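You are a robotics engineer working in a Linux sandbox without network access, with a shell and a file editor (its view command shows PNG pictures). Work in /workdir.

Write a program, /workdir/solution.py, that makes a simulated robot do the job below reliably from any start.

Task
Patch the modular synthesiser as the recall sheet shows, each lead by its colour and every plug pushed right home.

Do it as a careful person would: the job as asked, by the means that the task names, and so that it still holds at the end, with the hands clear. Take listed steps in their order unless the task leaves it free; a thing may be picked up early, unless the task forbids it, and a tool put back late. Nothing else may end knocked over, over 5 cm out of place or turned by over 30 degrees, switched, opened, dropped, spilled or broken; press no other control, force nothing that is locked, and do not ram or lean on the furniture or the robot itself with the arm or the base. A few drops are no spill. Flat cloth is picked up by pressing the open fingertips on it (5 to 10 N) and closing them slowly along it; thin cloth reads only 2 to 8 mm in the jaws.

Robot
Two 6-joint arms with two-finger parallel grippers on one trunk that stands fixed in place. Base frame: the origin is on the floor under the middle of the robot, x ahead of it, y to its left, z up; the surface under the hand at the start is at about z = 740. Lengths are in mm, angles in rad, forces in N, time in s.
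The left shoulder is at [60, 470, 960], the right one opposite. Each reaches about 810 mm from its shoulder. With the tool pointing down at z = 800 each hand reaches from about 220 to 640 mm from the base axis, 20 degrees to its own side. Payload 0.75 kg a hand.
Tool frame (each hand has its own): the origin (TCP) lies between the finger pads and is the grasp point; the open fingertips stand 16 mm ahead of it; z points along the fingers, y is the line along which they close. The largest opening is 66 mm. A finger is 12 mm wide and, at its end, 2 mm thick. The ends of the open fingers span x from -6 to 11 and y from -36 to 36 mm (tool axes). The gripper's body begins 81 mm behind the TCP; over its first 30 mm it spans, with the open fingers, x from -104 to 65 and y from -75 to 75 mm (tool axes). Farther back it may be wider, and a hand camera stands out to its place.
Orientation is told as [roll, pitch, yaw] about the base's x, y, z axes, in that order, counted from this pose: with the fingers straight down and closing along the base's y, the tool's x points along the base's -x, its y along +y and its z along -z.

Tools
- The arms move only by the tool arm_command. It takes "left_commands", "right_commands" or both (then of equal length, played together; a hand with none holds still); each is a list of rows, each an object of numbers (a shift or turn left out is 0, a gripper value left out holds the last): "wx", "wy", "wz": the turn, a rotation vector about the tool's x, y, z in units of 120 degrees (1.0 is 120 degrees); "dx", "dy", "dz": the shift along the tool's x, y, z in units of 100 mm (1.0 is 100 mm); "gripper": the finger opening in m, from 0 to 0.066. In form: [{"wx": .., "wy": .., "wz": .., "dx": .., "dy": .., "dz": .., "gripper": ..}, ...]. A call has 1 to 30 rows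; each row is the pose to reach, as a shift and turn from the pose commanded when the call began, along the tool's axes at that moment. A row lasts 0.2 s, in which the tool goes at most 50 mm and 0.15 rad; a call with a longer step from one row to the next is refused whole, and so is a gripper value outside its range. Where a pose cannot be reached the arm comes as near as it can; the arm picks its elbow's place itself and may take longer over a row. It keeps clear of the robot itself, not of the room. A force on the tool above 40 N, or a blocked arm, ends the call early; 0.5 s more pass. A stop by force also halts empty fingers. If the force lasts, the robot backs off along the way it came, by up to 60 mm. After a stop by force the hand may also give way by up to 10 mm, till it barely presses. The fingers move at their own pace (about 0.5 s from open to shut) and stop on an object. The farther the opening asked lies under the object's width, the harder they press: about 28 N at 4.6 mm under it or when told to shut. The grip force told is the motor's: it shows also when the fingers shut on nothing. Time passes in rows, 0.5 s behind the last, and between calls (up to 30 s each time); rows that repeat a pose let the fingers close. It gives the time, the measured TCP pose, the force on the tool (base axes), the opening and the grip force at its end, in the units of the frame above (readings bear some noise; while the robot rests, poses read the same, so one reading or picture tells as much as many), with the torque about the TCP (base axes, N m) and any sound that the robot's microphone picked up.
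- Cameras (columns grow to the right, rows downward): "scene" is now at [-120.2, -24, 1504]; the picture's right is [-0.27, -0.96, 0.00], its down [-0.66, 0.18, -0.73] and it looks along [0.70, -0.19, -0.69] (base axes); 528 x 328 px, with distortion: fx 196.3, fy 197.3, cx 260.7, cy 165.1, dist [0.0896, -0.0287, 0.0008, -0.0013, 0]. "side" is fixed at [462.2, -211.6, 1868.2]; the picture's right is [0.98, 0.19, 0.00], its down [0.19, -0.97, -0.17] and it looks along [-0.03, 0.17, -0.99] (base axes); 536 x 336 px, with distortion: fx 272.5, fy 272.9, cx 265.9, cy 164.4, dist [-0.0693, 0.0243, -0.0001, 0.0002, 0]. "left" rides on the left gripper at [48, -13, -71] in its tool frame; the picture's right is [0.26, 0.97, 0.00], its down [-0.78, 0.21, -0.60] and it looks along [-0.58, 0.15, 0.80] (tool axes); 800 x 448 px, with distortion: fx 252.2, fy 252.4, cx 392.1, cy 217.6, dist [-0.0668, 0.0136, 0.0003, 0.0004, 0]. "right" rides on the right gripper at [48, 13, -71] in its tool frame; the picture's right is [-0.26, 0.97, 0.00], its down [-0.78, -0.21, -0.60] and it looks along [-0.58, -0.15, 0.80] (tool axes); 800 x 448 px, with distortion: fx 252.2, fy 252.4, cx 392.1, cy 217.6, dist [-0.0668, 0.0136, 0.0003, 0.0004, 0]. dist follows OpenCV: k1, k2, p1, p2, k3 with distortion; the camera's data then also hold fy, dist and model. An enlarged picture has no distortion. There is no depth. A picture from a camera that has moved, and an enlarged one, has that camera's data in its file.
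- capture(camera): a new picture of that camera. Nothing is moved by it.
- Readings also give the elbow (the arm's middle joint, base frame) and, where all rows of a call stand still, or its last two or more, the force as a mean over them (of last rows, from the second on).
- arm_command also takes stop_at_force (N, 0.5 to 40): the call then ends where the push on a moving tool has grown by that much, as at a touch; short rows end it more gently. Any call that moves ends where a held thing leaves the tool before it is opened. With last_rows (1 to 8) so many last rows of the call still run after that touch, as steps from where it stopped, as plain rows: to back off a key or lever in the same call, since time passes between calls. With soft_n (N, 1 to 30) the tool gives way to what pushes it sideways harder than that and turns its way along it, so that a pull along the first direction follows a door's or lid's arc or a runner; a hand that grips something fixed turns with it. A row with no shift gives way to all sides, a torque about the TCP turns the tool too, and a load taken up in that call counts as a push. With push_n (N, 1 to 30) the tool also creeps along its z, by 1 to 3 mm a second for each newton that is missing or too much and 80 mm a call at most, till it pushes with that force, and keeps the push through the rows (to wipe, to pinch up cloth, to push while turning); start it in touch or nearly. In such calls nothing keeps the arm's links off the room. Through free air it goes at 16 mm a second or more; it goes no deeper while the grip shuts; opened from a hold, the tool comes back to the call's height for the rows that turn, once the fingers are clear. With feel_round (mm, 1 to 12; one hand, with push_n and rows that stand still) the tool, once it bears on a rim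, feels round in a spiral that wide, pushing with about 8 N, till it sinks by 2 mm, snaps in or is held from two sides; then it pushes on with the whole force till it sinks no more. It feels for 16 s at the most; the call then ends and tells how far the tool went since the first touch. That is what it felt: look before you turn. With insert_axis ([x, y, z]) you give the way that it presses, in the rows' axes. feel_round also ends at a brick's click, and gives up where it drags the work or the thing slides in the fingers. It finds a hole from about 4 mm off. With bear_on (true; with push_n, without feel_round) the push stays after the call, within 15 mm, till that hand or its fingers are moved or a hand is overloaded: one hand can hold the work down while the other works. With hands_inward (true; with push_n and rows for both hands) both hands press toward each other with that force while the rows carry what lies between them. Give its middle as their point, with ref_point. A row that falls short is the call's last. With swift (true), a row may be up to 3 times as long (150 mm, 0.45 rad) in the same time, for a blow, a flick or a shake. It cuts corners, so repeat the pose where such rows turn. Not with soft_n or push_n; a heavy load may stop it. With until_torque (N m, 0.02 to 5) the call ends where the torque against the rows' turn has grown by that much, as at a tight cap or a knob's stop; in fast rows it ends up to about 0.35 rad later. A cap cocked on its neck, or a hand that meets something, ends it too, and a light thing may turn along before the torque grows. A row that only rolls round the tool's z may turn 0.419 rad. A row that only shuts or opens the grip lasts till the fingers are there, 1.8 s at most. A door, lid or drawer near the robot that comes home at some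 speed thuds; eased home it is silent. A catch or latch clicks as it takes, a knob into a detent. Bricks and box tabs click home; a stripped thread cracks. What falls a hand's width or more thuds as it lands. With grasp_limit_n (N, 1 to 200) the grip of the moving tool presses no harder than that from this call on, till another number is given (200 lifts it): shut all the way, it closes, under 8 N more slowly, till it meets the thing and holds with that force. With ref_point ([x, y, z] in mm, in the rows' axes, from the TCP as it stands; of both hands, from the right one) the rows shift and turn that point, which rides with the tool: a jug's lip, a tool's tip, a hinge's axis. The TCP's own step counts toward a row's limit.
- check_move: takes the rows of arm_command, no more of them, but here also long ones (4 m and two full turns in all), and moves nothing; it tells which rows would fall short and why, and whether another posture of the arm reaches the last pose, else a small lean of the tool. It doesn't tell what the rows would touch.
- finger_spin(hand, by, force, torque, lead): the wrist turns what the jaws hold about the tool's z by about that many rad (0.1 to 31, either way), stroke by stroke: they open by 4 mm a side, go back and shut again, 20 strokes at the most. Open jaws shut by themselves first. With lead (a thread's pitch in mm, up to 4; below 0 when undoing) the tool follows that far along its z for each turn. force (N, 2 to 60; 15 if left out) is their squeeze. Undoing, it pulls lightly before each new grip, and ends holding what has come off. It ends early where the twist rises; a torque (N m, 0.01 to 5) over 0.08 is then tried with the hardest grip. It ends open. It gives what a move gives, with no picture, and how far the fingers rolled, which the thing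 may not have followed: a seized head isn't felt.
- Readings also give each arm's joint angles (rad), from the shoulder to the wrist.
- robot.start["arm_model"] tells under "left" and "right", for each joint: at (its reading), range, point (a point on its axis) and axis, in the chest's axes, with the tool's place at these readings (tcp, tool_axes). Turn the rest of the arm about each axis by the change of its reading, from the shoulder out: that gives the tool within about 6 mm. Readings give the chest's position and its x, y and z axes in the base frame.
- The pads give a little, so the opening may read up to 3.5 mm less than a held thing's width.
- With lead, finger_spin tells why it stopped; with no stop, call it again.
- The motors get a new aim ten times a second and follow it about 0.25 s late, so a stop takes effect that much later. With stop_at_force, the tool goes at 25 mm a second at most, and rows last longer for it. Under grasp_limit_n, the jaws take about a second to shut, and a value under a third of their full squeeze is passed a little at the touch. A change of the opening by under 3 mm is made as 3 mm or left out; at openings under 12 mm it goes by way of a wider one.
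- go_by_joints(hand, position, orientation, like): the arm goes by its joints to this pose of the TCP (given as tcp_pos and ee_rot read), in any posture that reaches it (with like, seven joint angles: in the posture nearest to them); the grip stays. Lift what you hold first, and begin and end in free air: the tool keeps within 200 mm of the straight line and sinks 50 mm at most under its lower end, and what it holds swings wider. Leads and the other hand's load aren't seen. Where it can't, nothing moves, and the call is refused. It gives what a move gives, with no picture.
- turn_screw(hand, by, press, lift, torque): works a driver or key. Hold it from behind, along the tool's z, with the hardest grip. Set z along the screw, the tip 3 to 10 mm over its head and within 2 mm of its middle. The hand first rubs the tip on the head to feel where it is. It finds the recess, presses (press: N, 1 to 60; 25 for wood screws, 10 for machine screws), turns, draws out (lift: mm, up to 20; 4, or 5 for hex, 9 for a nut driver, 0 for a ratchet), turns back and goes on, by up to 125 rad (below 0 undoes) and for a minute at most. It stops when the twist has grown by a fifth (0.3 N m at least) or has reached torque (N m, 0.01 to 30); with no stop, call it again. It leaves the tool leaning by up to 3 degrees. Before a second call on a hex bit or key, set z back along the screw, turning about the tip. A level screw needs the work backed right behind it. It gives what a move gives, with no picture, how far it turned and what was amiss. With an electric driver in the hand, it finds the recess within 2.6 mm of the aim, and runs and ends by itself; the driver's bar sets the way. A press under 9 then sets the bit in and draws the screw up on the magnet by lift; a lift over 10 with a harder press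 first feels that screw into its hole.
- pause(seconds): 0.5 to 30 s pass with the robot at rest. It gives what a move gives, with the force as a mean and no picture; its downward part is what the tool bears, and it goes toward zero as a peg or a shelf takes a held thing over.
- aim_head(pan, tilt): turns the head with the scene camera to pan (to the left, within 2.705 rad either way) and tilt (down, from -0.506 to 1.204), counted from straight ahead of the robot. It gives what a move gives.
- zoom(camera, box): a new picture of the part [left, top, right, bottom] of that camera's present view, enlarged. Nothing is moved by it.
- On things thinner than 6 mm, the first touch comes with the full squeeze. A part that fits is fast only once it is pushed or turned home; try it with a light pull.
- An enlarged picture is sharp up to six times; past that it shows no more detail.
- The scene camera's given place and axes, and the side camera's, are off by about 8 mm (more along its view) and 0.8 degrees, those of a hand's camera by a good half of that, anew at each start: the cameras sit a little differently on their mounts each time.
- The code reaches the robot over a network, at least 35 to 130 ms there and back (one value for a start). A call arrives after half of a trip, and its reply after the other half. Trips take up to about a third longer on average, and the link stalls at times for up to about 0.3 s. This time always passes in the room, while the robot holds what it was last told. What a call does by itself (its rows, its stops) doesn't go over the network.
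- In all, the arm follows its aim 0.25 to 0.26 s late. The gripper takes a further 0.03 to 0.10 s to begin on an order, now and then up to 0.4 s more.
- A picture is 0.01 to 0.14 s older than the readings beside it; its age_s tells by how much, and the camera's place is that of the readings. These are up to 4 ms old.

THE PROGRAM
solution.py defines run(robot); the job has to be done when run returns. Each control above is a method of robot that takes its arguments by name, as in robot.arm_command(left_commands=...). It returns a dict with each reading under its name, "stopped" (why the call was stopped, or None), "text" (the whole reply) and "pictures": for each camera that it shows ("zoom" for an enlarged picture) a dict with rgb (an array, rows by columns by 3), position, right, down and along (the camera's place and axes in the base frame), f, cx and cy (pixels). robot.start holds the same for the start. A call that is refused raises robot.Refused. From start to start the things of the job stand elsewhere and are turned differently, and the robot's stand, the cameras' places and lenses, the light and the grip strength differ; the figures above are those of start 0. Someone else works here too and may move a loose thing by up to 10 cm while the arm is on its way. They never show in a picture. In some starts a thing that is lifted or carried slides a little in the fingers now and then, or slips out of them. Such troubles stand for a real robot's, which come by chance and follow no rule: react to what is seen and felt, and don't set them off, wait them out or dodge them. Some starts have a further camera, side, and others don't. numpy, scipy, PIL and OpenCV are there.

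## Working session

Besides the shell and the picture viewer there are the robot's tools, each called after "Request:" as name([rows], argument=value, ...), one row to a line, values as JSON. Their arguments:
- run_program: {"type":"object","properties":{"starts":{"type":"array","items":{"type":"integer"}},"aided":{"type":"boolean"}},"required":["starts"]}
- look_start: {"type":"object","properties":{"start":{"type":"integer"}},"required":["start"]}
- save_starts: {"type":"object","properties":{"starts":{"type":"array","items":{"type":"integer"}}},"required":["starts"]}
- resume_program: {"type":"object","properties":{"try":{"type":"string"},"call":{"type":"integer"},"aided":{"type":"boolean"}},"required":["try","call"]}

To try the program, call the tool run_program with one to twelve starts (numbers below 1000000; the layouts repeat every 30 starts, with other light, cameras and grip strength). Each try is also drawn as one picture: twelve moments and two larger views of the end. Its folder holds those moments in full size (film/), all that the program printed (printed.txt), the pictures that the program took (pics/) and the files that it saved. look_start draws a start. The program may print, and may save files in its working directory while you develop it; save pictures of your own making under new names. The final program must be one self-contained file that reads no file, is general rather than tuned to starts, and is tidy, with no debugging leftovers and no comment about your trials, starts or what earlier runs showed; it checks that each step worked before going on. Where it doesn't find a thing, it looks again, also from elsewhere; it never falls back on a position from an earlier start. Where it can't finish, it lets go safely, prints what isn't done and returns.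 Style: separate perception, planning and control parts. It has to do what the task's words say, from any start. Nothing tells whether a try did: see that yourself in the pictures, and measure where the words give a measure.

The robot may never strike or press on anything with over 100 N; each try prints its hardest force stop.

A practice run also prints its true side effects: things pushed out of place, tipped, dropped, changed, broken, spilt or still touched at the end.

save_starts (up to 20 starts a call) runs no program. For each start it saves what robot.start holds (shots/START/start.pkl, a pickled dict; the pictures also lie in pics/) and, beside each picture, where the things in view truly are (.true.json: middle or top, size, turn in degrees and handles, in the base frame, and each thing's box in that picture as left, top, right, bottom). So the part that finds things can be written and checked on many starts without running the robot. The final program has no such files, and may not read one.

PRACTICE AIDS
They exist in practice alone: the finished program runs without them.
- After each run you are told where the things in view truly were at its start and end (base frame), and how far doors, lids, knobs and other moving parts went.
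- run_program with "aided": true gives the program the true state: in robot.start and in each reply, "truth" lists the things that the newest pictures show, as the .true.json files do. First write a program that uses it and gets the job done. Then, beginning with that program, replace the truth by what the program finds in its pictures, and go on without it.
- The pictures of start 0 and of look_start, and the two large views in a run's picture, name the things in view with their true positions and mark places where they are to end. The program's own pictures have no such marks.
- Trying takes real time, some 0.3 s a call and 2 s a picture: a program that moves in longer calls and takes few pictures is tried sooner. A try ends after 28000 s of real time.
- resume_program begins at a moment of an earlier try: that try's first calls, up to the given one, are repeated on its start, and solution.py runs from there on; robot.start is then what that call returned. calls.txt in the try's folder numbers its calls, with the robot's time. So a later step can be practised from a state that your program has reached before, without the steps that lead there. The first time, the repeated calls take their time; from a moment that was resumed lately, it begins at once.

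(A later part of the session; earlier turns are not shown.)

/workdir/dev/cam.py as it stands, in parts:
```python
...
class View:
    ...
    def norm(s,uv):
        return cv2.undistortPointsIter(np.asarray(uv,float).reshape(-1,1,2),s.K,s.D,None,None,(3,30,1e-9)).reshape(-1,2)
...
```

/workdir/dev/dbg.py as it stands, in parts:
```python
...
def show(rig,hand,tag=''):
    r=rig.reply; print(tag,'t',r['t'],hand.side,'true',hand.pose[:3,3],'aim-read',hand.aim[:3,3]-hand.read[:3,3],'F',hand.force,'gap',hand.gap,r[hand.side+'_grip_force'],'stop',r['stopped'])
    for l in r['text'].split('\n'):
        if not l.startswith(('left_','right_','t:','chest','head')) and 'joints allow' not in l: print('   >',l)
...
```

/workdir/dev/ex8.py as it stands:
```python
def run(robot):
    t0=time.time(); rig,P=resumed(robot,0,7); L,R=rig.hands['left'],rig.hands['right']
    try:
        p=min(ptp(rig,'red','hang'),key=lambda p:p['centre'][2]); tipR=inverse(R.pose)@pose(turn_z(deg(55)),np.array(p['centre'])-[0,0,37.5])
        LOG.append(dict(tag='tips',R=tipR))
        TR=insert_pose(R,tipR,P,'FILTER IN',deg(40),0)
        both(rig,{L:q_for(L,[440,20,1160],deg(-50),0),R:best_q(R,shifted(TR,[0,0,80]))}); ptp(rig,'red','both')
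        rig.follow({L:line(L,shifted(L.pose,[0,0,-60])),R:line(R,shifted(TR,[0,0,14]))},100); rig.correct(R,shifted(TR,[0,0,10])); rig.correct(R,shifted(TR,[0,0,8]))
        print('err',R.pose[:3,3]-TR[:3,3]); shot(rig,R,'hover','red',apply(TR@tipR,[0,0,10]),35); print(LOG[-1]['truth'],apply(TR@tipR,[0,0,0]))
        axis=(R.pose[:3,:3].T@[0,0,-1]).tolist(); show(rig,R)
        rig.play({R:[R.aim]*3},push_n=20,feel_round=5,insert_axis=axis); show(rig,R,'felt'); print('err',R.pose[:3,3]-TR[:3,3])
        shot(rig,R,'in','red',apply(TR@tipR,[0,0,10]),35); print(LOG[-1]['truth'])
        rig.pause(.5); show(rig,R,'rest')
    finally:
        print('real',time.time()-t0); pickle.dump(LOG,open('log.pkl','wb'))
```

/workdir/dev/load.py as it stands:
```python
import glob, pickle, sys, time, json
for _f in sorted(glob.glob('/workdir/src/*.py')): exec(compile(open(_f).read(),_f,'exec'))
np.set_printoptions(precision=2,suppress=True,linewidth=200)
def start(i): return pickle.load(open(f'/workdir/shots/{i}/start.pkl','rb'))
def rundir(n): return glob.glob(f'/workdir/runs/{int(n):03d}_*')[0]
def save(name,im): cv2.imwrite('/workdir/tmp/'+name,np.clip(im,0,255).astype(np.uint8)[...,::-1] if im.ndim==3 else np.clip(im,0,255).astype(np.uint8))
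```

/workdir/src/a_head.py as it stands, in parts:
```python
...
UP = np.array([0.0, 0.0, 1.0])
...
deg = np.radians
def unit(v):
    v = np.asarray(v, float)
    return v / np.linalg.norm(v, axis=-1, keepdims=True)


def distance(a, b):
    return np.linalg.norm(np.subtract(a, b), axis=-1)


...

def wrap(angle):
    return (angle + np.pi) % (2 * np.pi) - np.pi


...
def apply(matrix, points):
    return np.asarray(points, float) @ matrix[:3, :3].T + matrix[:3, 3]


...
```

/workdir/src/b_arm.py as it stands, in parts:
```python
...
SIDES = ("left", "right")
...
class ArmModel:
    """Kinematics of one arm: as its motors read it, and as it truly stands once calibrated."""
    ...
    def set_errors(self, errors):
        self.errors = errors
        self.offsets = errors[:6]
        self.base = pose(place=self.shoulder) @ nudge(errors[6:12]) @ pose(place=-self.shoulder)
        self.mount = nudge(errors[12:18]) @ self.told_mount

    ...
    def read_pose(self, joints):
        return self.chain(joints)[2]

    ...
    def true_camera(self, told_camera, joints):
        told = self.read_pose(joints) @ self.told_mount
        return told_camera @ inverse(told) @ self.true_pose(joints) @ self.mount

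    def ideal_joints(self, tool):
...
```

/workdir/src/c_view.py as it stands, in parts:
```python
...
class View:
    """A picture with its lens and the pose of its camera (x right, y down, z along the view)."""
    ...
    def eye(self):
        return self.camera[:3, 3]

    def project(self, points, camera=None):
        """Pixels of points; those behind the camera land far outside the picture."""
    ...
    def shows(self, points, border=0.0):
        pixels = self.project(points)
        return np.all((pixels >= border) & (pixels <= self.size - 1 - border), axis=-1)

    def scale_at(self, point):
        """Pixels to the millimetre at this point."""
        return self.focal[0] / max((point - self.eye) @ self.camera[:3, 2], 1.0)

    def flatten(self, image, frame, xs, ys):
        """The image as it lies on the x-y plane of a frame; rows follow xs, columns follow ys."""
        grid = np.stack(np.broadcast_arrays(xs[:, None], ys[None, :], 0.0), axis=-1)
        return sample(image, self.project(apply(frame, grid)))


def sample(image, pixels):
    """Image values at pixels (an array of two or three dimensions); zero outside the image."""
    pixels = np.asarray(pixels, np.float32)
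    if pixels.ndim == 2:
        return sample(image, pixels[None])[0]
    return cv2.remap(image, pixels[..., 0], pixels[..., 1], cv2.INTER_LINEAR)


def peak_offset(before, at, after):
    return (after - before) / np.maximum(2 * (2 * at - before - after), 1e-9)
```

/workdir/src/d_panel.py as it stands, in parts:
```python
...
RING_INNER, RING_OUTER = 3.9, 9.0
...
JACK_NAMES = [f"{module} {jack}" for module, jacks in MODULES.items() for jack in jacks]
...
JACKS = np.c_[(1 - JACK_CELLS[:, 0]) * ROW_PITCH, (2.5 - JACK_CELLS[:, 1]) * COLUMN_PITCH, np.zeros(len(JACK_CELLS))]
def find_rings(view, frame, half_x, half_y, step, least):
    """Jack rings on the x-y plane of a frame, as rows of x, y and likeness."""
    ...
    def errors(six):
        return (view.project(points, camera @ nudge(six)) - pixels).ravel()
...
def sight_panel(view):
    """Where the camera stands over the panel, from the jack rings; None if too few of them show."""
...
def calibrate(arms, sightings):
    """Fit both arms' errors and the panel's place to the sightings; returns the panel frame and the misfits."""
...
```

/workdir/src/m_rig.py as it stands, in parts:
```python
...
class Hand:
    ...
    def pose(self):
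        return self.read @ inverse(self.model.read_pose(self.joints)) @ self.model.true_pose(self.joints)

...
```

```bash
cd /workdir; cat >> dev/an9.py <<'E'
E
python3 - <<'E'
exec(open('dev/load.py').read())
D=pickle.load(open(rundir(12)+'/log.pkl','rb')); M={s:ArmModel(s,start(0)) for s in SIDES}
np.set_printoptions(precision=0,suppress=True,linewidth=200,formatter={'float':'{:4.0f}'.format})
def ik(m,T,q): return min(m.ideal_joints(T),key=lambda a:np.abs(a-q).max())
prev=None; print([round(x,3) for x in D[0]['q']])
for d in D:
    m=M[d['side']]; d['a']=ik(m,d['aim'],d['q'])
    if d['side']=='left':
        if prev is None: prev=d; print([round(x,3) for x in d['q']])
        e=d['read'][:3,3]-m.read_pose(d['q'])[:3,3]
        print(d['tag'][:3],'da',(d['a']-prev['a'])*1000,'dq',(d['q']-prev['q'])*1000,'q-a',(d['q']-d['a'])*1000,'read-fk %.1f %.1f %.1f'%tuple(e)); prev=d
E
```

```text
[np.float64(0.599), np.float64(0.396), np.float64(1.843), np.float64(1.058), np.float64(0.075), np.float64(-1.023)]
[np.float64(0.956), np.float64(0.504), np.float64(1.681), np.float64(-0.436), np.float64(0.066), np.float64(0.37)]
jum da [   0    0    0    0    0    0] dq [   0    0    0    0    0    0] q-a [   0    9   14   -9   11    5] read-fk 0.0 0.5 -0.1
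pau da [   0    0    0    0    0    0] dq [   0    2    0    1   -1    0] q-a [   0   11   14   -8   10    5] read-fk 0.3 0.2 1.2
pau da [   0    0    0    0    0    0] dq [   0    0   -2    9    0   -7] q-a [   0   11   12    1   10   -2] read-fk -0.2 0.4 0.6
pau da [   0    0    0    0    0    0] dq [   0    0    0    0    0    0] q-a [   0   11   12    1   10   -2] read-fk -0.1 0.3 0.7
ram da [   3    3   -3    3    3    3] dq [   0    2    0   -9   -2   11] q-a [  -3   10   15  -11    5    6] read-fk 0.0 0.4 0.9
ram da [   3    3   -3    3    3    3] dq [   0    3   -2   -5   -4   13] q-a [  -6   10   16  -19   -2   16] read-fk -0.7 0.6 -0.5
ram da [   3    3   -3    3    3    3] dq [   6    4   -5   23    9  -13] q-a [  -3   11   14    1    4   -0] read-fk 0.1 0.8 0.2
ram da [   3    3   -3    3    3    3] dq [   5    3   -2  -65    4   66] q-a [  -1   11   15  -67    5   63] read-fk 0.2 0.8 0.6
ram da [   3    3   -3    3    3    3] dq [   3    2   -3    0    3    7] q-a [  -1   10   15  -70    5   67] read-fk -0.3 0.3 0.3
ram da [   3    3   -3    3    3    3] dq [   0    4   -5   30    4  -26] q-a [  -4   11   13  -43    6   38] read-fk -0.6 -0.3 0.8
ram da [   3    3   -3    3    3    3] dq [   2    3    0  -24   -4   35] q-a [  -5   11   16  -70   -1   70] read-fk -0.4 -0.2 0.8
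ram da [   3    3   -3    3    3    3] dq [   2    5   -7  137    9 -138] q-a [  -6   13   12   64    5  -71] read-fk -0.1 -0.1 1.0
pau da [   0    0    0    0    0    0] dq [   2    0   -2  -61    3   64] q-a [  -4   13   10    3    8   -7] read-fk 0.1 0.3 0.5
pau da [   0    0    0    0    0    0] dq [   0    0    0    0   -1    0] q-a [  -4   13   10    3    7   -7] read-fk 0.1 0.2 0.5
ram da [  -3   -3    3   -3   -3   -3] dq [   0    0    0   -1    0    0] q-a [  -1   16    7    5   10   -4] read-fk 0.0 0.1 0.5
ram da [  -3   -3    3   -3   -3   -3] dq [   0    0    0   22    0  -31] q-a [   2   19    4   30   13  -32] read-fk 0.2 0.1 0.8
ram da [  -3   -3    3   -3   -3   -3] dq [  -2    0    0   42   -6  -46] q-a [   3   22    1   75   10  -75] read-fk -0.1 -0.1 0.7
ram da [  -3   -3    3   -3   -3   -3] dq [  -4    0    2   14   -8  -19] q-a [   2   25    0   92    5  -91] read-fk -0.6 0.0 0.8
ram da [  -3   -3    3   -3   -3   -3] dq [  -1    0    5  -45   -6   35] q-a [   4   28    2   50    2  -53] read-fk -0.0 0.3 0.6
ram da [  -3   -3    3   -3   -3   -3] dq [  -2    0    0    1    0    0] q-a [   5   31   -1   54    5  -50] read-fk 0.5 0.7 0.7
ram da [  -3   -3    3   -3   -3   -3] dq [  -4   -1    3  -34   -1   23] q-a [   4   33   -1   23    7  -24] read-fk -0.5 0.4 0.2
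ram da [  -3   -3    3   -3   -3   -3] dq [  -5    0    4    8   -4  -12] q-a [   2   36    0   34    6  -33] read-fk -0.5 -0.1 0.6
pau da [   0    0    0    0    0    0] dq [   0    0    3    6   -5   -7] q-a [   2   36    3   40    1  -40] read-fk -0.1 0.1 1.0
pau da [   0    0    0    0    0    0] dq [   0   -2    0    1    0    0] q-a [   2   34    3   41    1  -40] read-fk -0.2 0.5 -0.0
ram da [   3    3   -3    3    3    3] dq [   2    0    2  -43    7   54] q-a [   1   31    8   -5    5   11] read-fk -0.0 0.3 0.4
ram da [   3    3   -3    3    3    3] dq [   0    0   -2  -44    2   43] q-a [  -2   28    9  -52    4   51] read-fk -0.4 0.5 -0.1
ram da [   3    3   -3    3    3    3] dq [   2    0    0  -28    0   34] q-a [  -3   25   12  -83    1   82] read-fk -0.1 0.7 -0.2
ram da [   3    3   -3    3    3    3] dq [   3    0    0   37    1  -30] q-a [  -3   22   15  -49   -1   49] read-fk 0.1 0.7 -0.1
ram da [   3    3   -3    3    3    3] dq [   2    0   -7   40    9  -28] q-a [  -4   19   11  -12    5   18] read-fk -0.3 0.6 -0.1
ram da [   3    3   -3    3    3    3] dq [   5    0    0  -25    4   24] q-a [  -2   16   14  -40    6   39] read-fk -0.2 0.1 0.3
ram da [   3    3   -3    3    3    3] dq [   4    2   -3  -27    0   32] q-a [  -1   15   14  -70    3   68] read-fk 0.6 0.5 1.3
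ram da [   3    3   -3    3    3    3] dq [   0    0   -2   48    3  -37] q-a [  -4   12   15  -25    3   28] read-fk -0.1 -0.0 1.0
pau da [   0    0    0    0    0    0] dq [   0    0   -2   11    0   -9] q-a [  -4   12   13  -14    3   19] read-fk -0.4 0.2 0.0
pau da [   0    0    0    0    0    0] dq [   1    1   -1    0    0    0] q-a [  -3   13   12  -14    3   19] read-fk -0.1 0.5 0.5
ran da [ -15  -14   25  -41  -26  -33] dq [  -7    0   15  -37  -24  -40] q-a [   5   27    2  -10    5   12] read-fk -0.6 -0.5 1.1
ran da [ -27   -7   -8    5  -11   12] dq [ -29   -1    2   23   -6  -14] q-a [   2   33   12    9   10  -14] read-fk -0.1 0.1 1.3
ran da [  21   13    7   25   29   11] dq [  17    0    2   12   25   26] q-a [  -2   20    7   -4    5    1] read-fk -0.5 0.1 0.5
ran da [ -33   -1    4   -7  -12   -9] dq [ -26    0    0  -33   -9   16] q-a [   5   21    3  -30    9   26] read-fk -0.2 0.6 0.9
pau da [   0    0    0    0    0    0] dq [   0    0    0   -5    0    4] q-a [   5   21    3  -35    9   30] read-fk -0.2 0.6 0.8
ran da [  32  -19  -27   -6  -14    8] dq [  28   -2  -12  -51  -19   56] q-a [   0   38   18  -79    4   78] read-fk 0.0 -0.1 1.2
ran da [  -7    5   13   -5   10  -31] dq [   0   -2    1   40   10  -69] q-a [   8   31    6  -35    4   40] read-fk -0.2 0.8 -0.4
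ran da [   7   -2   -4  -23    6   14] dq [   0    0    0   -1    9  -10] q-a [   1   33   10  -13    7   15] read-fk -0.6 0.7 -0.3
ran da [ -10   -2   36   28   -5  -14] dq [  -5    0   25   24   -9  -17] q-a [   6   35   -1  -17    3   13] read-fk 0.2 0.6 0.7
pau da [   0    0    0    0    0    0] dq [  -2    0    3   12    0   -6] q-a [   4   35    2   -5    3    7] read-fk -0.5 0.2 1.0
ran da [  26   14   -9    1   10   22] dq [  21    0    0    5    9   14] q-a [  -2   21   11   -1    2   -2] read-fk 0.1 0.8 0.3
ran da [ -12  -13  -30   12  -34   -7] dq [  -5    0  -24    9  -28   -5] q-a [   6   34   18   -4    8    1] read-fk 0.0 0.3 1.0
ran da [ -10  -11   25  -15   18    9] dq [ -11   -9    5   -2   14    4] q-a [   5   36   -2    9    4   -5] read-fk 0.1 0.7 -0.1
ran da [  -3   29   -3   -3  -18  -22] dq [  -5    4   -2  -21  -14   -7] q-a [   3   10   -1   -9    8   10] read-fk -0.2 0.5 0.3
pau da [   0    0    0    0    0    0] dq [   0    0    2    2   -3   -6] q-a [   3   10    1   -7    5    4] read-fk -0.2 0.6 -0.3
ran da [  19  -17   -8   25    8    9] dq [  14    2    4   40    8   -1] q-a [  -2   30   13    8    6   -5] read-fk -0.0 0.4 1.0
ran da [ -19    8   -5  -27   -4   16] dq [ -12   -2   -4  -42   -5   27] q-a [   5   20   13   -7    4    6] read-fk 0.0 0.9 -0.1
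ran da [  15  -13   10   -8   14    8] dq [   8    2    4  -52   11   51] q-a [  -3   35    7  -51    2   49] read-fk 0.3 0.3 1.8
ran da [  -8   33  -11   22    3  -10] dq [   0   10   -2   45    5  -31] q-a [   6   11   17  -29    3   28] read-fk -0.5 -0.0 0.9
pau da [   0    0    0    0    0    0] dq [   0    0   -4  -20    3   19] q-a [   6   11   13  -49    6   47] read-fk -0.8 0.5 -0.4
ran da [  -2  -34   -1   30    1  -31] dq [   0   -9    0   29    0  -30] q-a [   7   37   14  -50    5   48] read-fk -0.4 0.5 0.3
ran da [  -8   15    4  -20   13   22] dq [ -14   -1    2   25    7  -22] q-a [   1   21   11   -4   -1    4] read-fk -0.8 0.1 0.3
ran da [   2  -20   -2  -34    2   21] dq [   2   -4    0  -25    7   17] q-a [   1   37   14    5    4   -0] read-fk -0.2 0.5 0.4
ran da [  -9   -2  -13    6  -52  -33] dq [  -9   -5  -14    0  -45  -31] q-a [   1   34   12   -1   10    1] read-fk -0.5 0.4 -0.1
pau da [   0    0    0    0    0    0] dq [   0    0    0  -12   -2    7] q-a [   1   34   12  -13    8    8] read-fk -0.3 0.2 0.5
```

```bash
cd /workdir; cat >> dev/load.py <<'E'
def logged(n): return pickle.load(open(rundir(n)+'/log.pkl','rb'))
def asview(l):
    v=View.__new__(View); v.__dict__.update(l['view']); v.rgb=l['rgb'].astype(np.float32); return v
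E
python3 - <<'E'
exec(open('dev/load.py').read())
import json,collections
print(collections.Counter(tuple(t['size']) for f in glob.glob('shots/*/pics/*.true.json') for t in (lambda j: j if isinstance(j,list) else j.get('things',j.get('truth',[])))(json.load(open(f))) if 'plug' in t['name']))
L=logged(9); ims=[]
for l in L:
    if l['tag'] in('prez','inz'): ims.append(l['rgb'][:,250:550]); print(l['tag'],l['view']['focal'],l['truth'])
l=[l for l in logged(10) if l['tag']=='prez'][0]; ims.append(l['rgb'][:,100:700])
save('m.png',np.hstack(ims).astype(float)*1.3)
E
```

```text
Counter({(14.0, 14.0, 75.0): 1200})
prez [713. 713.] [{'name': 'red patch plug', 'centre': [414.0, 79.0, 1345.0], 'size': [14.0, 14.0, 75.0], 'yaw': 112.0, 'tilt': 179, 'foot_top_z': [1308.0, 1383.0]}, {'name': 'red patch plug', 'centre': [410.0, 71.0, 924.0], 'size': [14.0, 14.0, 75.0], 'yaw': 159.0, 'tilt': 4, 'foot_top_z': [886.0, 962.0]}]
inz [632.9 632.9] [{'name': 'red patch plug', 'centre': [414.0, 79.0, 1345.0], 'size': [14.0, 14.0, 75.0], 'yaw': 112.0, 'tilt': 179, 'foot_top_z': [1308.0, 1383.0]}, {'name': 'red patch plug', 'centre': [410.0, 71.0, 924.0], 'size': [14.0, 14.0, 75.0], 'yaw': 159.0, 'tilt': 4, 'foot_top_z': [886.0, 962.0]}]
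```

View /workdir/tmp/m.png

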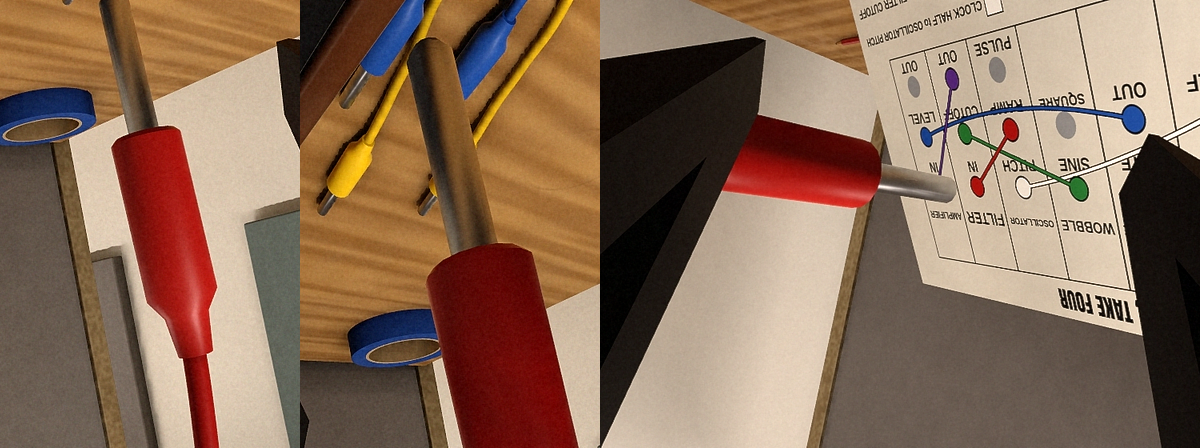

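```bash
cd /workdir; cat > src/e_plug.py <<'E'
# --------------------------------------------------------------------------------------------------
# Perception: colours and plugs
# --------------------------------------------------------------------------------------------------

# hue in degrees, its tolerance, least saturation
HUES = {"red": (-3.0, 14.0, 0.95), "yellow": (-57.0, 9.0, 1.15), "green": (-131.0, 25.0, 0.35),
        "blue": (148.0, 22.0, 0.55), "purple": (85.0, 22.0, 0.45)}
COLOURS = (*HUES, "white")
NEUTRAL = np.array([0.11, -0.16])

# A plug's outline: distance from the pin's tip, radius.
PIN_LENGTH, PIN_RADIUS, BARREL_END, BARREL_RADIUS, PLUG_LENGTH = 27.0, 3.0, 59.0, 7.0, 75.0
PROFILE = np.array([(0.0, 2.0), (1.5, PIN_RADIUS), (PIN_LENGTH, PIN_RADIUS), (PIN_LENGTH, 6.0), (28.0, BARREL_RADIUS),
                    (BARREL_END, BARREL_RADIUS), (65.0, 4.4), (PLUG_LENGTH, 3.6)])


def ramp(value, low, high):
    return np.clip((value - low) / (high - low), 0.0, 1.0)


def likeness(rgb, colour):
    """How much pixels look like a lead of this colour, from 0 to 1."""
    logs = np.log(np.asarray(rgb, np.float32) + 4.0)
    a, b = logs[..., 0] - logs[..., 1] - NEUTRAL[0], logs[..., 2] - logs[..., 1] - NEUTRAL[1]
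    u, v = a - b / 2, b * np.sqrt(0.75)
    saturation, brightest = np.hypot(u, v), np.max(rgb, axis=-1)
    if colour == "white":
        return ramp(saturation, 0.3, 0.15) * ramp(brightest, 70.0, 130.0)
    hue, tolerance, least = HUES[colour]
    off = np.abs(wrap(np.arctan2(v, u) - deg(hue))) / deg(tolerance)
    return ramp(off, 1.4, 0.8) * ramp(saturation, 0.8 * least, 1.1 * least) * ramp(brightest, 14.0, 26.0)


@dataclass
class Plug:
    """A plug's pin tip, and its axis from the tip toward the cable."""
    tip: np.ndarray
    axis: np.ndarray

    def at(self, along):
        return self.tip + np.multiply.outer(along, self.axis)

    def moved(self, matrix):
        return Plug(apply(matrix, self.tip), matrix[:3, :3] @ self.axis)

    def varied(self, five):
        """The plug shifted, and tilted about its barrel."""
        side = unit(np.cross(self.axis, np.eye(3)[np.argmin(np.abs(self.axis))]))
        axis = unit(self.axis + five[3] * side + five[4] * np.cross(self.axis, side))
        return Plug(self.at(40.0) + five[:3] - 40.0 * axis, axis)


def plug_outline(plug, eye):
    """Points of the plug's outline as seen from the eye, the outward directions there, and which are coloured."""
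    along = np.r_[np.arange(4.0, 25.0, 3.0), np.arange(30.0, 58.0, 2.0), 60.5, 62.0, 63.5, 67.0, 70.0, 73.0]
    radius = np.interp(along, *PROFILE.T)
    slope = (np.interp(along + 0.1, *PROFILE.T) - radius) / 0.1
    depth = (plug.tip - eye) @ plug.axis
    away = plug.tip - eye - depth * plug.axis
    reach = np.linalg.norm(away)
    away = away / reach
    side = np.cross(plug.axis, away)
    cosine = np.tile(np.clip((slope * (depth + along) - radius) / reach, -0.95, 0.95), 2)
    sine = np.sqrt(1 - cosine ** 2) * np.repeat([1, -1], len(along))
    radial = np.outer(cosine, away) + np.outer(sine, side)
    points = [plug.at(np.tile(along, 2)) + np.tile(radius, 2)[:, None] * radial]
    outward = [radial - np.outer(np.tile(slope, 2), plug.axis)]
    coloured = [np.tile(along > PIN_LENGTH, 2)]
    for (rim_along, rim_radius), angles in ((PROFILE[0], deg([-40, 0, 40])),
                                            (PROFILE[3], deg([-65, -55, -45, -35, 35, 45, 55, 65]))):
        facing = np.sign(depth + rim_along)
        radial = np.outer(np.cos(angles), away * facing) + np.outer(np.sin(angles), side)
        rim = plug.at(rim_along) + rim_radius * radial
        normal = np.cross(np.cross(plug.axis, radial), rim - eye)
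        points.append(rim)
        outward.append(normal * -np.sign(normal @ plug.axis)[:, None])
        coloured.append(np.full(len(angles), rim_along > 0))
    return np.vstack(points), unit(np.vstack(outward)), np.concatenate(coloured)


class EdgeFinder:
    """Finds a plug's edges in one view, near those of a guess."""

    def __init__(self, view, colour):
        self.view = view
        self.image = cv2.GaussianBlur(np.sqrt(view.rgb + 4.0), (0, 0), 0.8)
        self.colour = likeness(self.image ** 2 - 4.0, colour).astype(np.float32)

    def find(self, plug, reach):
        """Edge pixels, their normals and weights; the search goes so many mm to each side."""
        points, outward, coloured = plug_outline(plug, self.view.eye)
        pixels = self.view.project(points)
        ray = unit(points - self.view.eye)
        along = self.view.project(points + 0.1 * np.cross(ray, outward)) - pixels
        normals = np.c_[along[:, 1], -along[:, 0]] / np.maximum(np.linalg.norm(along, axis=1), 1e-9)[:, None]
        normals *= np.sign(np.sum(normals * (self.view.project(points + 0.1 * outward) - pixels), axis=1))[:, None]
        scale = self.view.scale_at(plug.at(40.0))
        half = max(reach * scale, 2.0)
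        steps = np.arange(-np.ceil(half) - 1, np.ceil(half) + 1.1, 0.5)
        lines = pixels[:, None] + steps[None, :, None] * normals[:, None]
        step = np.linalg.norm(sample(self.image, lines + normals[:, None]) - sample(self.image, lines - normals[:, None]),
                              axis=2)
        margin = max(0.6 * scale, 2.0) * normals[:, None]
        inside, outside = sample(self.colour, lines - margin), sample(self.colour, lines + margin)
        fitting = np.where(coloured[:, None], (0.15 + inside) * (1.2 - outside), 0.6 * (1.1 - inside) * (1.1 - outside))
        best = 1 + np.argmax((np.sqrt(step) * fitting * np.exp(-0.5 * (steps / half) ** 2))[:, 1:-1], axis=1)
        rows = np.arange(len(best))
        for _ in range(2):
            best = np.clip(best - 1 + np.argmax([step[rows, best + k] for k in (-1, 0, 1)], axis=0), 1, len(steps) - 2)
        fine = np.clip(peak_offset(*(step[rows, best + k] for k in (-1, 0, 1))), -1, 1)
        weights = ramp(step[rows, best], 0.3, 1.2) * self.view.shows(points, 3.0 + half) * np.where(coloured, 1.0, 0.5)
        return pixels + (steps[best] + 0.5 * fine)[:, None] * normals, normals / scale, weights


def fit_plug(views, colour, guess, prior=None, reaches=(4.0, 3.0, 2.0, 1.0, 0.6)):
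    """Draws a guess onto the plug's edges; returns the plug and the share of its outline that lies on edges."""
    finders, plug = [EdgeFinder(view, colour) for view in views], guess
    for reach in reaches:
        edges = [finder.find(plug, reach) for finder in finders]

        def misfits(candidate):
            return np.concatenate([np.sum((view.project(plug_outline(candidate, view.eye)[0]) - pixels) * normals, axis=1)
                                   for view, (pixels, normals, _) in zip(views, edges)])

        weights = np.concatenate([edge[2] for edge in edges])
        noise = max(0.15 * reach, 0.25 / views[0].scale_at(plug.at(40.0)))
        for _ in range(3):
            robust = np.sqrt(weights / (1 + (misfits(plug) / (2 * noise)) ** 2)) / noise
            plug = improve(plug, lambda p: np.r_[robust * misfits(p), prior(p) if prior else []])
    shown = np.concatenate([view.shows(plug_outline(plug, view.eye)[0], 3.0) for view in views])
    on_edge = (np.abs(misfits(plug)) < 2 * noise + 0.1) & (weights > 0.2)
    return plug, on_edge.sum() / max(shown.sum(), len(shown) / 2)


def improve(plug, errors):
    """One damped Gauss-Newton step on the plug's five freedoms."""
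    sizes, now = np.array([1.0, 1.0, 1.0, 0.02, 0.02]), errors(plug)
    slopes = np.array([(errors(plug.varied(0.01 * step)) - now) / 0.01 for step in np.diag(sizes)]).T
    return plug.varied(-sizes * np.linalg.solve(slopes.T @ slopes + 0.02 * np.eye(5), slopes.T @ now))


E
cat >> dev/load.py <<'E'
def drawplug(v,plug,im=None,col=(0,255,0)):
    im=np.clip(v.rgb*1.3,0,255).astype(np.uint8).copy() if im is None else im
    for u in v.project(plug_outline(plug,v.eye)[0]):
        if np.all(np.abs(u)<5000): cv2.circle(im,(int(round(u[0]*8)),int(round(u[1]*8))),10,col,-1,cv2.LINE_AA,3)
    return im
def unwarp(v,plug,res=8):
    c=plug.at(40.); side=unit(np.cross(plug.axis,c-v.eye)); F=pose(np.c_[side,plug.axis,np.cross(side,plug.axis)],plug.tip)
    return v.flatten(v.rgb,F,np.arange(-10,10,1/res),np.arange(-5,85,1/res))
E
python3 - <<'E'
exec(open('dev/load.py').read())
L=logged(9); ims=[]
for l in L:
    if l['tag'] in('farz','prez','inz','heldz','held','in','pre'):
        v=asview(l); c=np.array([412,68,924.]) if 'held' not in l['tag'] else np.array([416,66,924.]); t=time.time()
        p,q=fit_plug([v],'red',Plug(c-[0,0,37.5],UP),reaches=(8,6,4,3,2,1,.6)); print(l['tag'],p.at(37.5),np.degrees(p.axis),q,time.time()-t)
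        if l['tag'][-1]=='z': ims.append(unwarp(v,p,14))
im=np.vstack(ims)*1.3
for s in range(0,81,5): im[:,(s+5)*14]=(0,255,255) if s%10==0 else (0,120,120)
save('m.png',im)
E
```

```text
farz [400.83  65.39 929.31] [ 6.04 10.91 55.92] 0.8461538461538461 0.13721251487731934
pre [402.69  67.2  928.99] [ 5.65 10.32 56.08] 0.8307692307692308 0.10049676895141602
prez [401.52  65.97 929.43] [ 6.99 11.94 55.6 ] 0.9032258064516129 0.10262131690979004
in [403.57  68.23 929.49] [ 3.96  7.98 56.6 ] 0.8153846153846154 0.09630513191223145
inz [402.69  67.1  930.21] [ 0.41  3.61 57.18] 0.9361702127659575 0.10738611221313477
held [409.65  63.34 930.36] [ 2.22  8.27 56.65] 0.7846153846153846 0.10671329498291016
heldz [409.6   63.43 930.37] [ 2.5   8.27 56.64] 0.9302325581395349 0.10340380668640137
```

View /workdir/tmp/m.png

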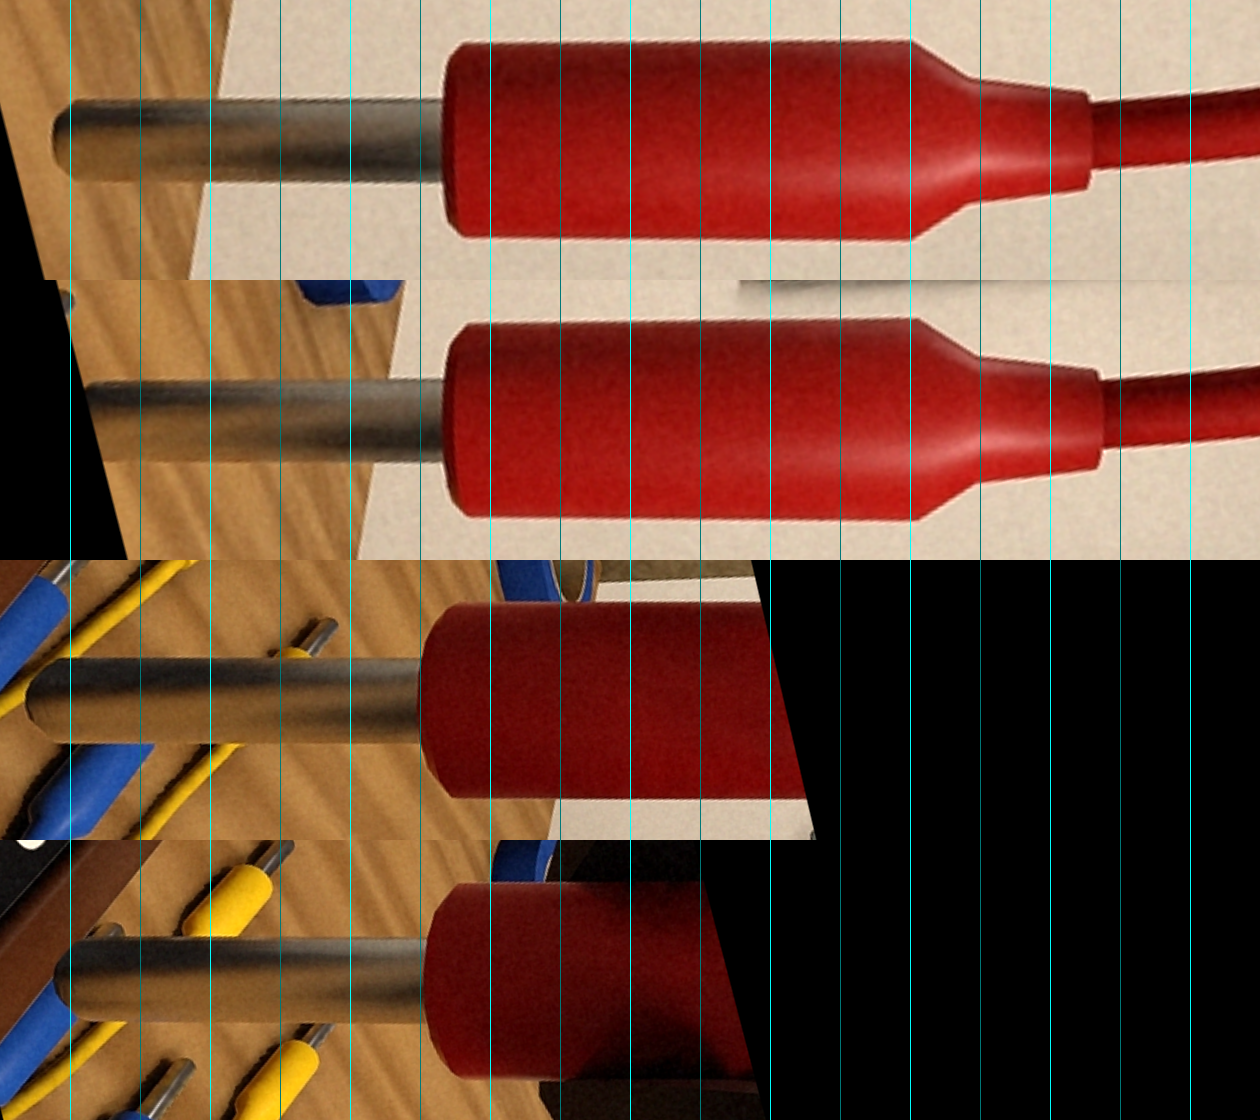

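```bash
cd /workdir; python3 - <<'E'
import re
s=open('src/e_plug.py').read()
a=s.index('PIN_LENGTH, PIN_RADIUS'); b=s.index('def ramp')
s=s[:a]+'''PIN_LENGTH, PIN_RADIUS, BARREL_END, BARREL_RADIUS, PLUG_LENGTH = 28.0, 3.0, 62.0, 7.0, 75.0
PROFILE = np.array([(0.0, 1.8), (1.5, PIN_RADIUS), (PIN_LENGTH, PIN_RADIUS), (PIN_LENGTH, 6.0), (29.5, BARREL_RADIUS),
                    (BARREL_END, BARREL_RADIUS), (66.0, 4.5), (PLUG_LENGTH, 3.5)])


'''+s[b:]
s=s.replace("np.arange(4.0, 25.0, 3.0), np.arange(30.0, 58.0, 2.0), 60.5, 62.0, 63.5, 67.0, 70.0, 73.0]","np.arange(4.0, 25.0, 3.0), np.arange(31.0, 61.0, 2.4), 63.0, 64.0, 65.0, 68.0, 70.5, 73.0]")
open('src/e_plug.py','w').write(s)
E
python3 - <<'E'
exec(open('dev/load.py').read())
L=logged(9); ims=[]
V={l['tag']:asview(l) for l in L if 'rgb' in l}
for tags in (['far'],['farz'],['pre'],['prez'],['in'],['inz'],['farz','prez','in','inz'],['held'],['heldz'],['held','heldz']):
    c=np.array([405,68,928.]) if 'held' not in tags[0] else np.array([412,64,928.]); t=time.time()
    p,q=fit_plug([V[t] for t in tags],'red',Plug(c-[0,0,37.5],UP),reaches=(6,4,3,2,1,.6,.6)); print(tags,p.at(37.5),np.degrees(p.axis),round(q,2))
    if tags in(['farz'],['in'],['held']): ims.append(unwarp(V[tags[0]],p,12))
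im=np.vstack(ims)*1.3
for s in (0,28,62,66,75): im[:,(s+5)*12]=(0,255,255)
save('m.png',im)
E
```

```text
['far'] [404.13  69.48 927.34] [ 6.67 12.11 55.6 ] 0.95
['farz'] [401.35  66.03 928.36] [ 8.9  14.68 54.66] 0.89
['pre'] [403.68  68.38 927.6 ] [ 5.3   9.91 56.18] 0.98
['prez'] [401.91  66.4  928.3 ] [ 7.61 12.65 55.36] 0.88
['in'] [404.35  69.19 927.87] [ 3.32  7.31 56.73] 0.78
['inz'] [402.61  66.96 929.23] [ 1.74  5.18 57.03] 0.95
['farz', 'prez', 'in', 'inz'] [404.69  69.89 927.45] [ 3.11  7.53 56.71] 0.65
['held'] [411.22  64.99 928.3 ] [ 2.02  8.67 56.6 ] 0.67
['heldz'] [409.41  63.14 929.52] [ 0.82  6.69 56.9 ] 0.92
['held', 'heldz'] [410.03  63.64 929.15] [ 1.31  7.17 56.83] 0.8
```

```bash
cd /workdir; python3 - <<'E'
exec(open('dev/load.py').read())
s0=start(0); arms={s:ArmModel(s,s0) for s in SIDES}; S={s:[] for s in SIDES}
for n in (4,6):
    L=logged(n); print(n,len(L),L[0].keys())
    for l in L[:2]: print({k:(v if isinstance(v,(str,int)) else type(v)) for k,v in l.items()})
E
```

```text
4 24 dict_keys(['tag', 'cam', 'pic', 'state', 'truth'])
{'tag': 'panel', 'cam': 'right', 'pic': <class 'dict'>, 'state': <class 'dict'>, 'truth': <class 'list'>}
{'tag': 'panel', 'cam': 'right', 'pic': <class 'dict'>, 'state': <class 'dict'>, 'truth': <class 'list'>}
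6 31 dict_keys(['tag', 'cam', 'pic', 'state', 'truth'])
{'tag': 'panel', 'cam': 'right', 'pic': <class 'dict'>, 'state': <class 'dict'>, 'truth': <class 'list'>}
{'tag': 'panelz', 'cam': 'right', 'pic': <class 'dict'>, 'state': <class 'dict'>, 'truth': <class 'list'>}
```

```bash
cd /workdir; cat > dev/recal0.py <<'E'
exec(open('dev/load.py').read())
s0=start(0); arms={s:ArmModel(s,s0) for s in SIDES}; S={s:[] for s in SIDES}
def old(l):
    v=View(l['pic']); v.joints=np.delete(np.array(l['state'][l['cam']+'_joint angles']),2); return v
for l in logged(6)+logged(4):
    if l['tag']=='panel':
        s=sight_panel(old(l))
        if s: S[l['cam']].append(s)
P,m=calibrate(arms,S); print(P[:3,3],np.degrees(np.arctan2(P[1,0],P[0,0])),m)
for a in arms.values(): print(np.degrees(a.errors[:9]),a.errors[9:12],np.degrees(a.errors[12:15]),a.errors[15:])
pickle.dump([dict(tag='cal',P=P,err={s:a.errors for s,a in arms.items()})],open('tmp/cal0.pkl','wb'))
print([(l['tag'],l['cam']) for l in logged(4)])
L=logged(9); V={l['tag']:asview(l) for l in L if 'rgb' in l}
for v in V.values(): v.camera=arms['right'].true_camera(v.told,v.joints)
for tags in (['far'],['farz'],['pre'],['prez'],['in'],['inz'],['farz','prez','in','inz'],['held'],['heldz'],['held','heldz']):
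    c=np.array([405,68,925.]) if 'held' not in tags[0] else np.array([412,64,925.]); t=time.time()
    p,q=fit_plug([V[t] for t in tags],'red',Plug(c-[0,0,37.5],UP),reaches=(6,4,3,2,1,.6,.6)); print(tags,p.at(37.5),np.degrees(p.axis),round(q,2))
E
python3 dev/recal0.py
```

```text
[457.15 -50.73 800.  ] 5.964629173310123 [ 0.86  0.47  0.52 32.55  0.51  0.45  0.49  0.28  2.09  0.34  0.49  0.45  0.34  0.18  0.17  0.29  0.39  0.18  0.23  0.27  0.17  0.15]
[-2.35 -0.11 -0.36  5.12  3.32 -0.79 -0.76  0.29  0.01] [ 0.37  0.15 -2.63] [0.11 0.46 0.07] [-1.14  0.39  6.49]
[ 1.78  0.67 -0.04 -3.82 -0.27 -0.   -0.24 -0.69  0.01] [-0.35 -0.13 -0.66] [ 0.62  0.58 -0.  ] [-2.91  0.5   2.44]
[('panel', 'right'), ('panel', 'right'), ('panel', 'right'), ('panel', 'right'), ('panel', 'right'), ('panel', 'right'), ('panel', 'right'), ('panel', 'right'), ('panel', 'right'), ('panel', 'left'), ('panel', 'left'), ('panel', 'left'), ('panel', 'left'), ('panel', 'left'), ('panel', 'left'), ('panel', 'left'), ('panel', 'left'), ('panel', 'left'), ('plug', 'right'), ('plug', 'right'), ('sheet', 'right'), ('sheet', 'right'), ('grip', 'left'), ('grip', 'left')]
['far'] [404.6   71.46 924.73] [ 6.9  12.19 55.56] 0.95
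['farz'] [401.88  68.09 925.74] [ 9.17 14.81 54.58] 0.9
['pre'] [404.03  70.4  924.88] [ 5.57  9.98 56.14] 0.97
['prez'] [402.24  68.39 925.63] [ 8.1  13.07 55.2 ] 0.88
['in'] [404.5   71.07 925.09] [ 3.48  7.21 56.73] 0.81
['inz'] [402.83  68.94 926.4 ] [ 1.95  5.22 57.02] 0.95
['farz', 'prez', 'in', 'inz'] [404.58  71.31 924.92] [ 3.19  7.05 56.77] 0.78
['held'] [411.44  66.97 925.44] [ 2.21  8.69 56.59] 0.67
['heldz'] [409.62  65.09 926.68] [ 1.02  6.71 56.89] 0.92
['held', 'heldz'] [410.28  65.64 926.28] [ 1.53  7.24 56.82] 0.8
```

```bash
cd /workdir; cat > dev/prof.py <<'E'
exec(open('dev/load.py').read())
s0=start(0); arms={s:ArmModel(s,s0) for s in SIDES}; cal=pickle.load(open('tmp/cal0.pkl','rb'))[0]
for s in SIDES: arms[s].set_errors(cal['err'][s])
L=logged(9); V={l['tag']:asview(l) for l in L if 'rgb' in l}
for v in V.values(): v.camera=arms['right'].true_camera(v.told,v.joints)
tags=['farz','prez','inz','in','heldz','held']; plugs=[]
for t in tags: plugs.append(fit_plug([V[t]],'red',Plug(np.array([405,68,925.] if 'held' not in t else [412,64,925.])-[0,0,37.5],UP),reaches=(6,4,3,2,1,.6,.6))[0])
base=PROFILE.copy()
def setp(x):
    PROFILE[:]=base; PROFILE[0,1]+=x[0]; PROFILE[1:3,1]+=x[1]; PROFILE[2:5,0]+=x[2]; PROFILE[3,1]+=x[3]; PROFILE[5,0]+=x[4]; PROFILE[6,0]+=x[5]; PROFILE[6,1]+=x[6]; PROFILE[7,1]+=x[7]
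x=np.zeros(8)
for it in range(4):
    E=[EdgeFinder(V[t],'red').find(p,0.8) for t,p in zip(tags,plugs)]
    def res(z):
        setp(z[:8]); out=[]
        for i,(t,p,(px,n,w)) in enumerate(zip(tags,plugs,E)):
            q=p.varied(z[8+5*i:13+5*i]); out.append(np.sum((V[t].project(plug_outline(q,V[t].eye)[0])-px)*n,1)*np.sqrt(w)/(.05 if t[-1]=='z' else .1))
        return np.r_[np.concatenate(out),z[0]/.3,z[3]/.3]
    f=least_squares(res,np.r_[x,np.zeros(5*len(tags))],loss='cauchy',x_scale=np.r_[np.ones(8),[1,1,1,.02,.02]*len(tags)]); x=f.x[:8]; setp(x)
    plugs=[p.varied(f.x[8+5*i:13+5*i]) for i,p in enumerate(plugs)]
print(PROFILE.T,np.median(np.abs(f.fun)))
for t,p in zip(tags,plugs): print(t,p.tip,p.at(37.5),np.degrees(p.axis))
im=np.vstack([unwarp(V[t],p,12) for t,p in list(zip(tags,plugs))[:2]])*1.3
for s in (0,28,62,66,75): im[:,(s+5)*12]=(0,255,255)
save('m.png',im)
E
python3 dev/prof.py
```

```text
[[ 0.    1.5  29.4  29.4  30.9  61.77 65.63 75.  ]
 [ 1.81  3.05  3.05  6.06  7.    7.    4.4   3.2 ]] 0.2586155012216232
farz [401.82  66.04 886.94] [401.74  67.83 924.4 ] [-0.13  2.73 57.23]
prez [402.41  66.61 887.26] [402.24  68.32 924.72] [-0.27  2.6  57.24]
inz [402.85  67.05 887.55] [402.93  68.99 925.  ] [ 0.12  2.97 57.22]
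in [403.03  67.15 887.24] [403.44  69.6  924.66] [ 0.62  3.74 57.17]
heldz [410.52  62.2  887.79] [409.97  65.31 925.15] [-0.85  4.74 57.09]
held [410.5   61.9  887.96] [409.7   64.99 925.32] [-1.23  4.72 57.09]
```

```bash
cd /workdir; python3 - <<'E'
s=open('src/e_plug.py').read()
a=s.index('PIN_LENGTH, PIN_RADIUS'); b=s.index('def ramp')
s=s[:a]+'''PIN_LENGTH, PIN_RADIUS, BARREL_END, BARREL_RADIUS, PLUG_LENGTH = 29.4, 3.05, 61.8, 7.0, 75.0
PROFILE = np.array([(0.0, 1.8), (1.5, PIN_RADIUS), (PIN_LENGTH, PIN_RADIUS), (PIN_LENGTH, 6.05), (30.9, BARREL_RADIUS),
                    (BARREL_END, BARREL_RADIUS), (65.6, 4.4), (PLUG_LENGTH, 3.2)])


'''+s[b:]
s=s.replace("np.arange(31.0, 61.0, 2.4), 63.0, 64.0, 65.0,","np.arange(32.0, 61.0, 2.4), 62.7, 63.7, 64.7,")
open('src/e_plug.py','w').write(s)

s=open('src/d_panel.py').read()
s+='''def fit_jack(view, panel, jack, reaches=(3.0, 2.0, 1.0, 0.5)):
    """The middle of a jack from the edges of its ring, and the share of those edges that show."""
    angles = np.linspace(0, 2 * np.pi, 48, endpoint=False)
    radial = np.tile(np.c_[np.cos(angles), np.sin(angles), 0 * angles] @ panel[:3, :3].T, (2, 1))
    radius = np.repeat([RING_OUTER, RING_INNER], len(angles))[:, None]
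    rising = np.repeat([-1.0, 1.0], len(angles))[:, None]
    image = cv2.GaussianBlur(np.sqrt(view.rgb.mean(axis=2)), (0, 0), 0.8)
    expected = apply(panel, JACKS[jack])
    rings = find_rings(view, pose(panel[:3, :3], expected), 26.0, 26.0, 0.5, 0.45)
    if not len(rings):
        return expected, 0.0
    middle = expected + panel[:3, :2] @ rings[np.argmax(rings[:, 2]), :2]
    scale = view.scale_at(middle)
    for reach in reaches:
        pixels = view.project(middle + radius * radial)
        along = view.project(middle + radius * radial + 0.1 * np.cross(UP, radial)) - pixels
        normals = unit(np.c_[-along[:, 1], along[:, 0]])
        steps = np.arange(-1, 1.01, 0.05) * max(0.5 * reach * scale, 2.0)
        lines = pixels[:, None] + steps[None, :, None] * normals[:, None]
        step = rising * (sample(image, lines + normals[:, None]) - sample(image, lines - normals[:, None]))
        best, rows = 1 + np.argmax(step[:, 1:-1], axis=1), np.arange(len(step))
        fine = np.clip(peak_offset(*(step[rows, best + k] for k in (-1, 0, 1))), -1, 1)
        edges = pixels + (steps[best] + fine * (steps[1] - steps[0]))[:, None] * normals
        weights = ramp(step[rows, best], 0.2, 0.8)

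        def misfits(place):
            return np.sum((view.project(place + radius * radial) - edges) * normals, axis=1) / scale

        middle = least_squares(lambda place: np.r_[weights * misfits(place) / (0.1 * reach), (place - expected)[2] / 2.0],
                               middle, loss="cauchy").x
    return middle, np.mean((np.abs(misfits(middle)) < 0.2) & (weights > 0.3))


'''
open('src/d_panel.py','w').write(s)
s=open('src/e_plug.py').read()
r='''def ramp(value, low, high):
    return np.clip((value - low) / (high - low), 0.0, 1.0)


'''
s=s.replace(r,''); open('src/e_plug.py','w').write(s)
s=open('src/a_head.py').read(); s=s.replace('def wrap(',r+'def wrap('); open('src/a_head.py','w').write(s)
E
cat > dev/ring.py <<'E'
exec(open('dev/load.py').read())
s0=start(0); arms={s:ArmModel(s,s0) for s in SIDES}; cal=pickle.load(open('tmp/cal0.pkl','rb'))[0]; P=cal['P']
for s in SIDES: arms[s].set_errors(cal['err'][s])
V={l['tag']:asview(l) for l in logged(11) if 'rgb' in l}
for v in V.values(): v.camera=arms['right'].true_camera(v.told,v.joints)
for t in V:
    for name in ('FILTER IN','OSCILLATOR PITCH','AMPLIFIER IN'):
        j=JACK_NAMES.index(name); t0=time.time(); m,q=fit_jack(V[t],P,j); print(t,name,m-apply(P,JACKS[j]),round(q,2),round(time.time()-t0,2))
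    p,q=fit_plug([V[t]],'red',Plug(np.array([501,-132,812. if 'hov' in t else 800]),UP),reaches=(6,4,3,2,1,.6,.6)); print('   plug',p.tip-apply(P,JACKS[JACK_NAMES.index('FILTER IN')]),np.degrees(p.axis),q)
# ring radius from views that show many rings
for l in logged(6):
    if l['tag']=='panelz':
        v=View(l['pic']); s=sight_panel(v)
        if s:
            v.camera=s.camera_on_panel; d=[]
            for j in s.jacks:
                m,q=fit_jack(v,np.eye(4),j)
                if q>.8: d.append(distance(m,v.eye)/distance(JACKS[j],v.eye))
            print(len(d),np.round(np.mean(d),4),np.round(np.std(d),4),round(v.scale_at(np.zeros(3)),1))
E
python3 dev/ring.py
```

```text
hover FILTER IN [-0.7  -0.07  0.81] 0.67 0.03
hover OSCILLATOR PITCH [-0.89 -1.06  1.18] 0.62 0.03
hover AMPLIFIER IN [-0.4   0.5   0.37] 0.73 0.03
   plug [-8.28 -2.55 13.31] [ 0.5   3.99 57.15] 0.8095238095238095
hoverz FILTER IN [-1.04 -0.18  1.25] 0.71 0.03
hoverz OSCILLATOR PITCH [-0.94 -1.06  1.39] 0.71 0.03
hoverz AMPLIFIER IN [0. 0. 0.] 0.0 0.01
   plug [-9.96 -3.51 13.09] [ 4.02  6.06 56.83] 0.9428571428571428
in FILTER IN [-0.76 -0.09  0.63] 0.51 0.02
in OSCILLATOR PITCH [-0.87 -0.79  0.82] 0.67 0.05
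in AMPLIFIER IN [-0.52  0.5   0.4 ] 0.72 0.03
   plug [-12.12  -4.98   0.99] [ 7.2   5.33 56.59] 0.9206349206349206
inz FILTER IN [-0.71  0.04  0.69] 0.52 0.03
inz OSCILLATOR PITCH [-1.11 -1.1   1.15] 0.65 0.03
inz AMPLIFIER IN [ 6.79 10.56  0.95] 0.15 0.04
   plug [-12.53  -5.17   1.29] [ 6.4   4.88 56.73] 0.8947368421052632
0 nan nan 2.0
0 nan nan 1.7
0 nan nan 1.9
0 nan nan 2.2
0 nan nan 1.8
numpy/_core/fromnumeric.py:3860: RuntimeWarning: Mean of empty slice.
  return _methods._mean(a, axis=axis, dtype=dtype,
numpy/_core/_methods.py:144: RuntimeWarning: invalid value encountered in scalar divide
  ret = ret.dtype.type(ret / rcount)
numpy/_core/_methods.py:222: RuntimeWarning: Degrees of freedom <= 0 for slice
  ret = _var(a, axis=axis, dtype=dtype, out=out, ddof=ddof,
numpy/_core/_methods.py:180: RuntimeWarning: invalid value encountered in divide
  arrmean = um.true_divide(arrmean, div, out=arrmean,
numpy/_core/_methods.py:214: RuntimeWarning: invalid value encountered in scalar divide
  ret = ret.dtype.type(ret / rcount)
```

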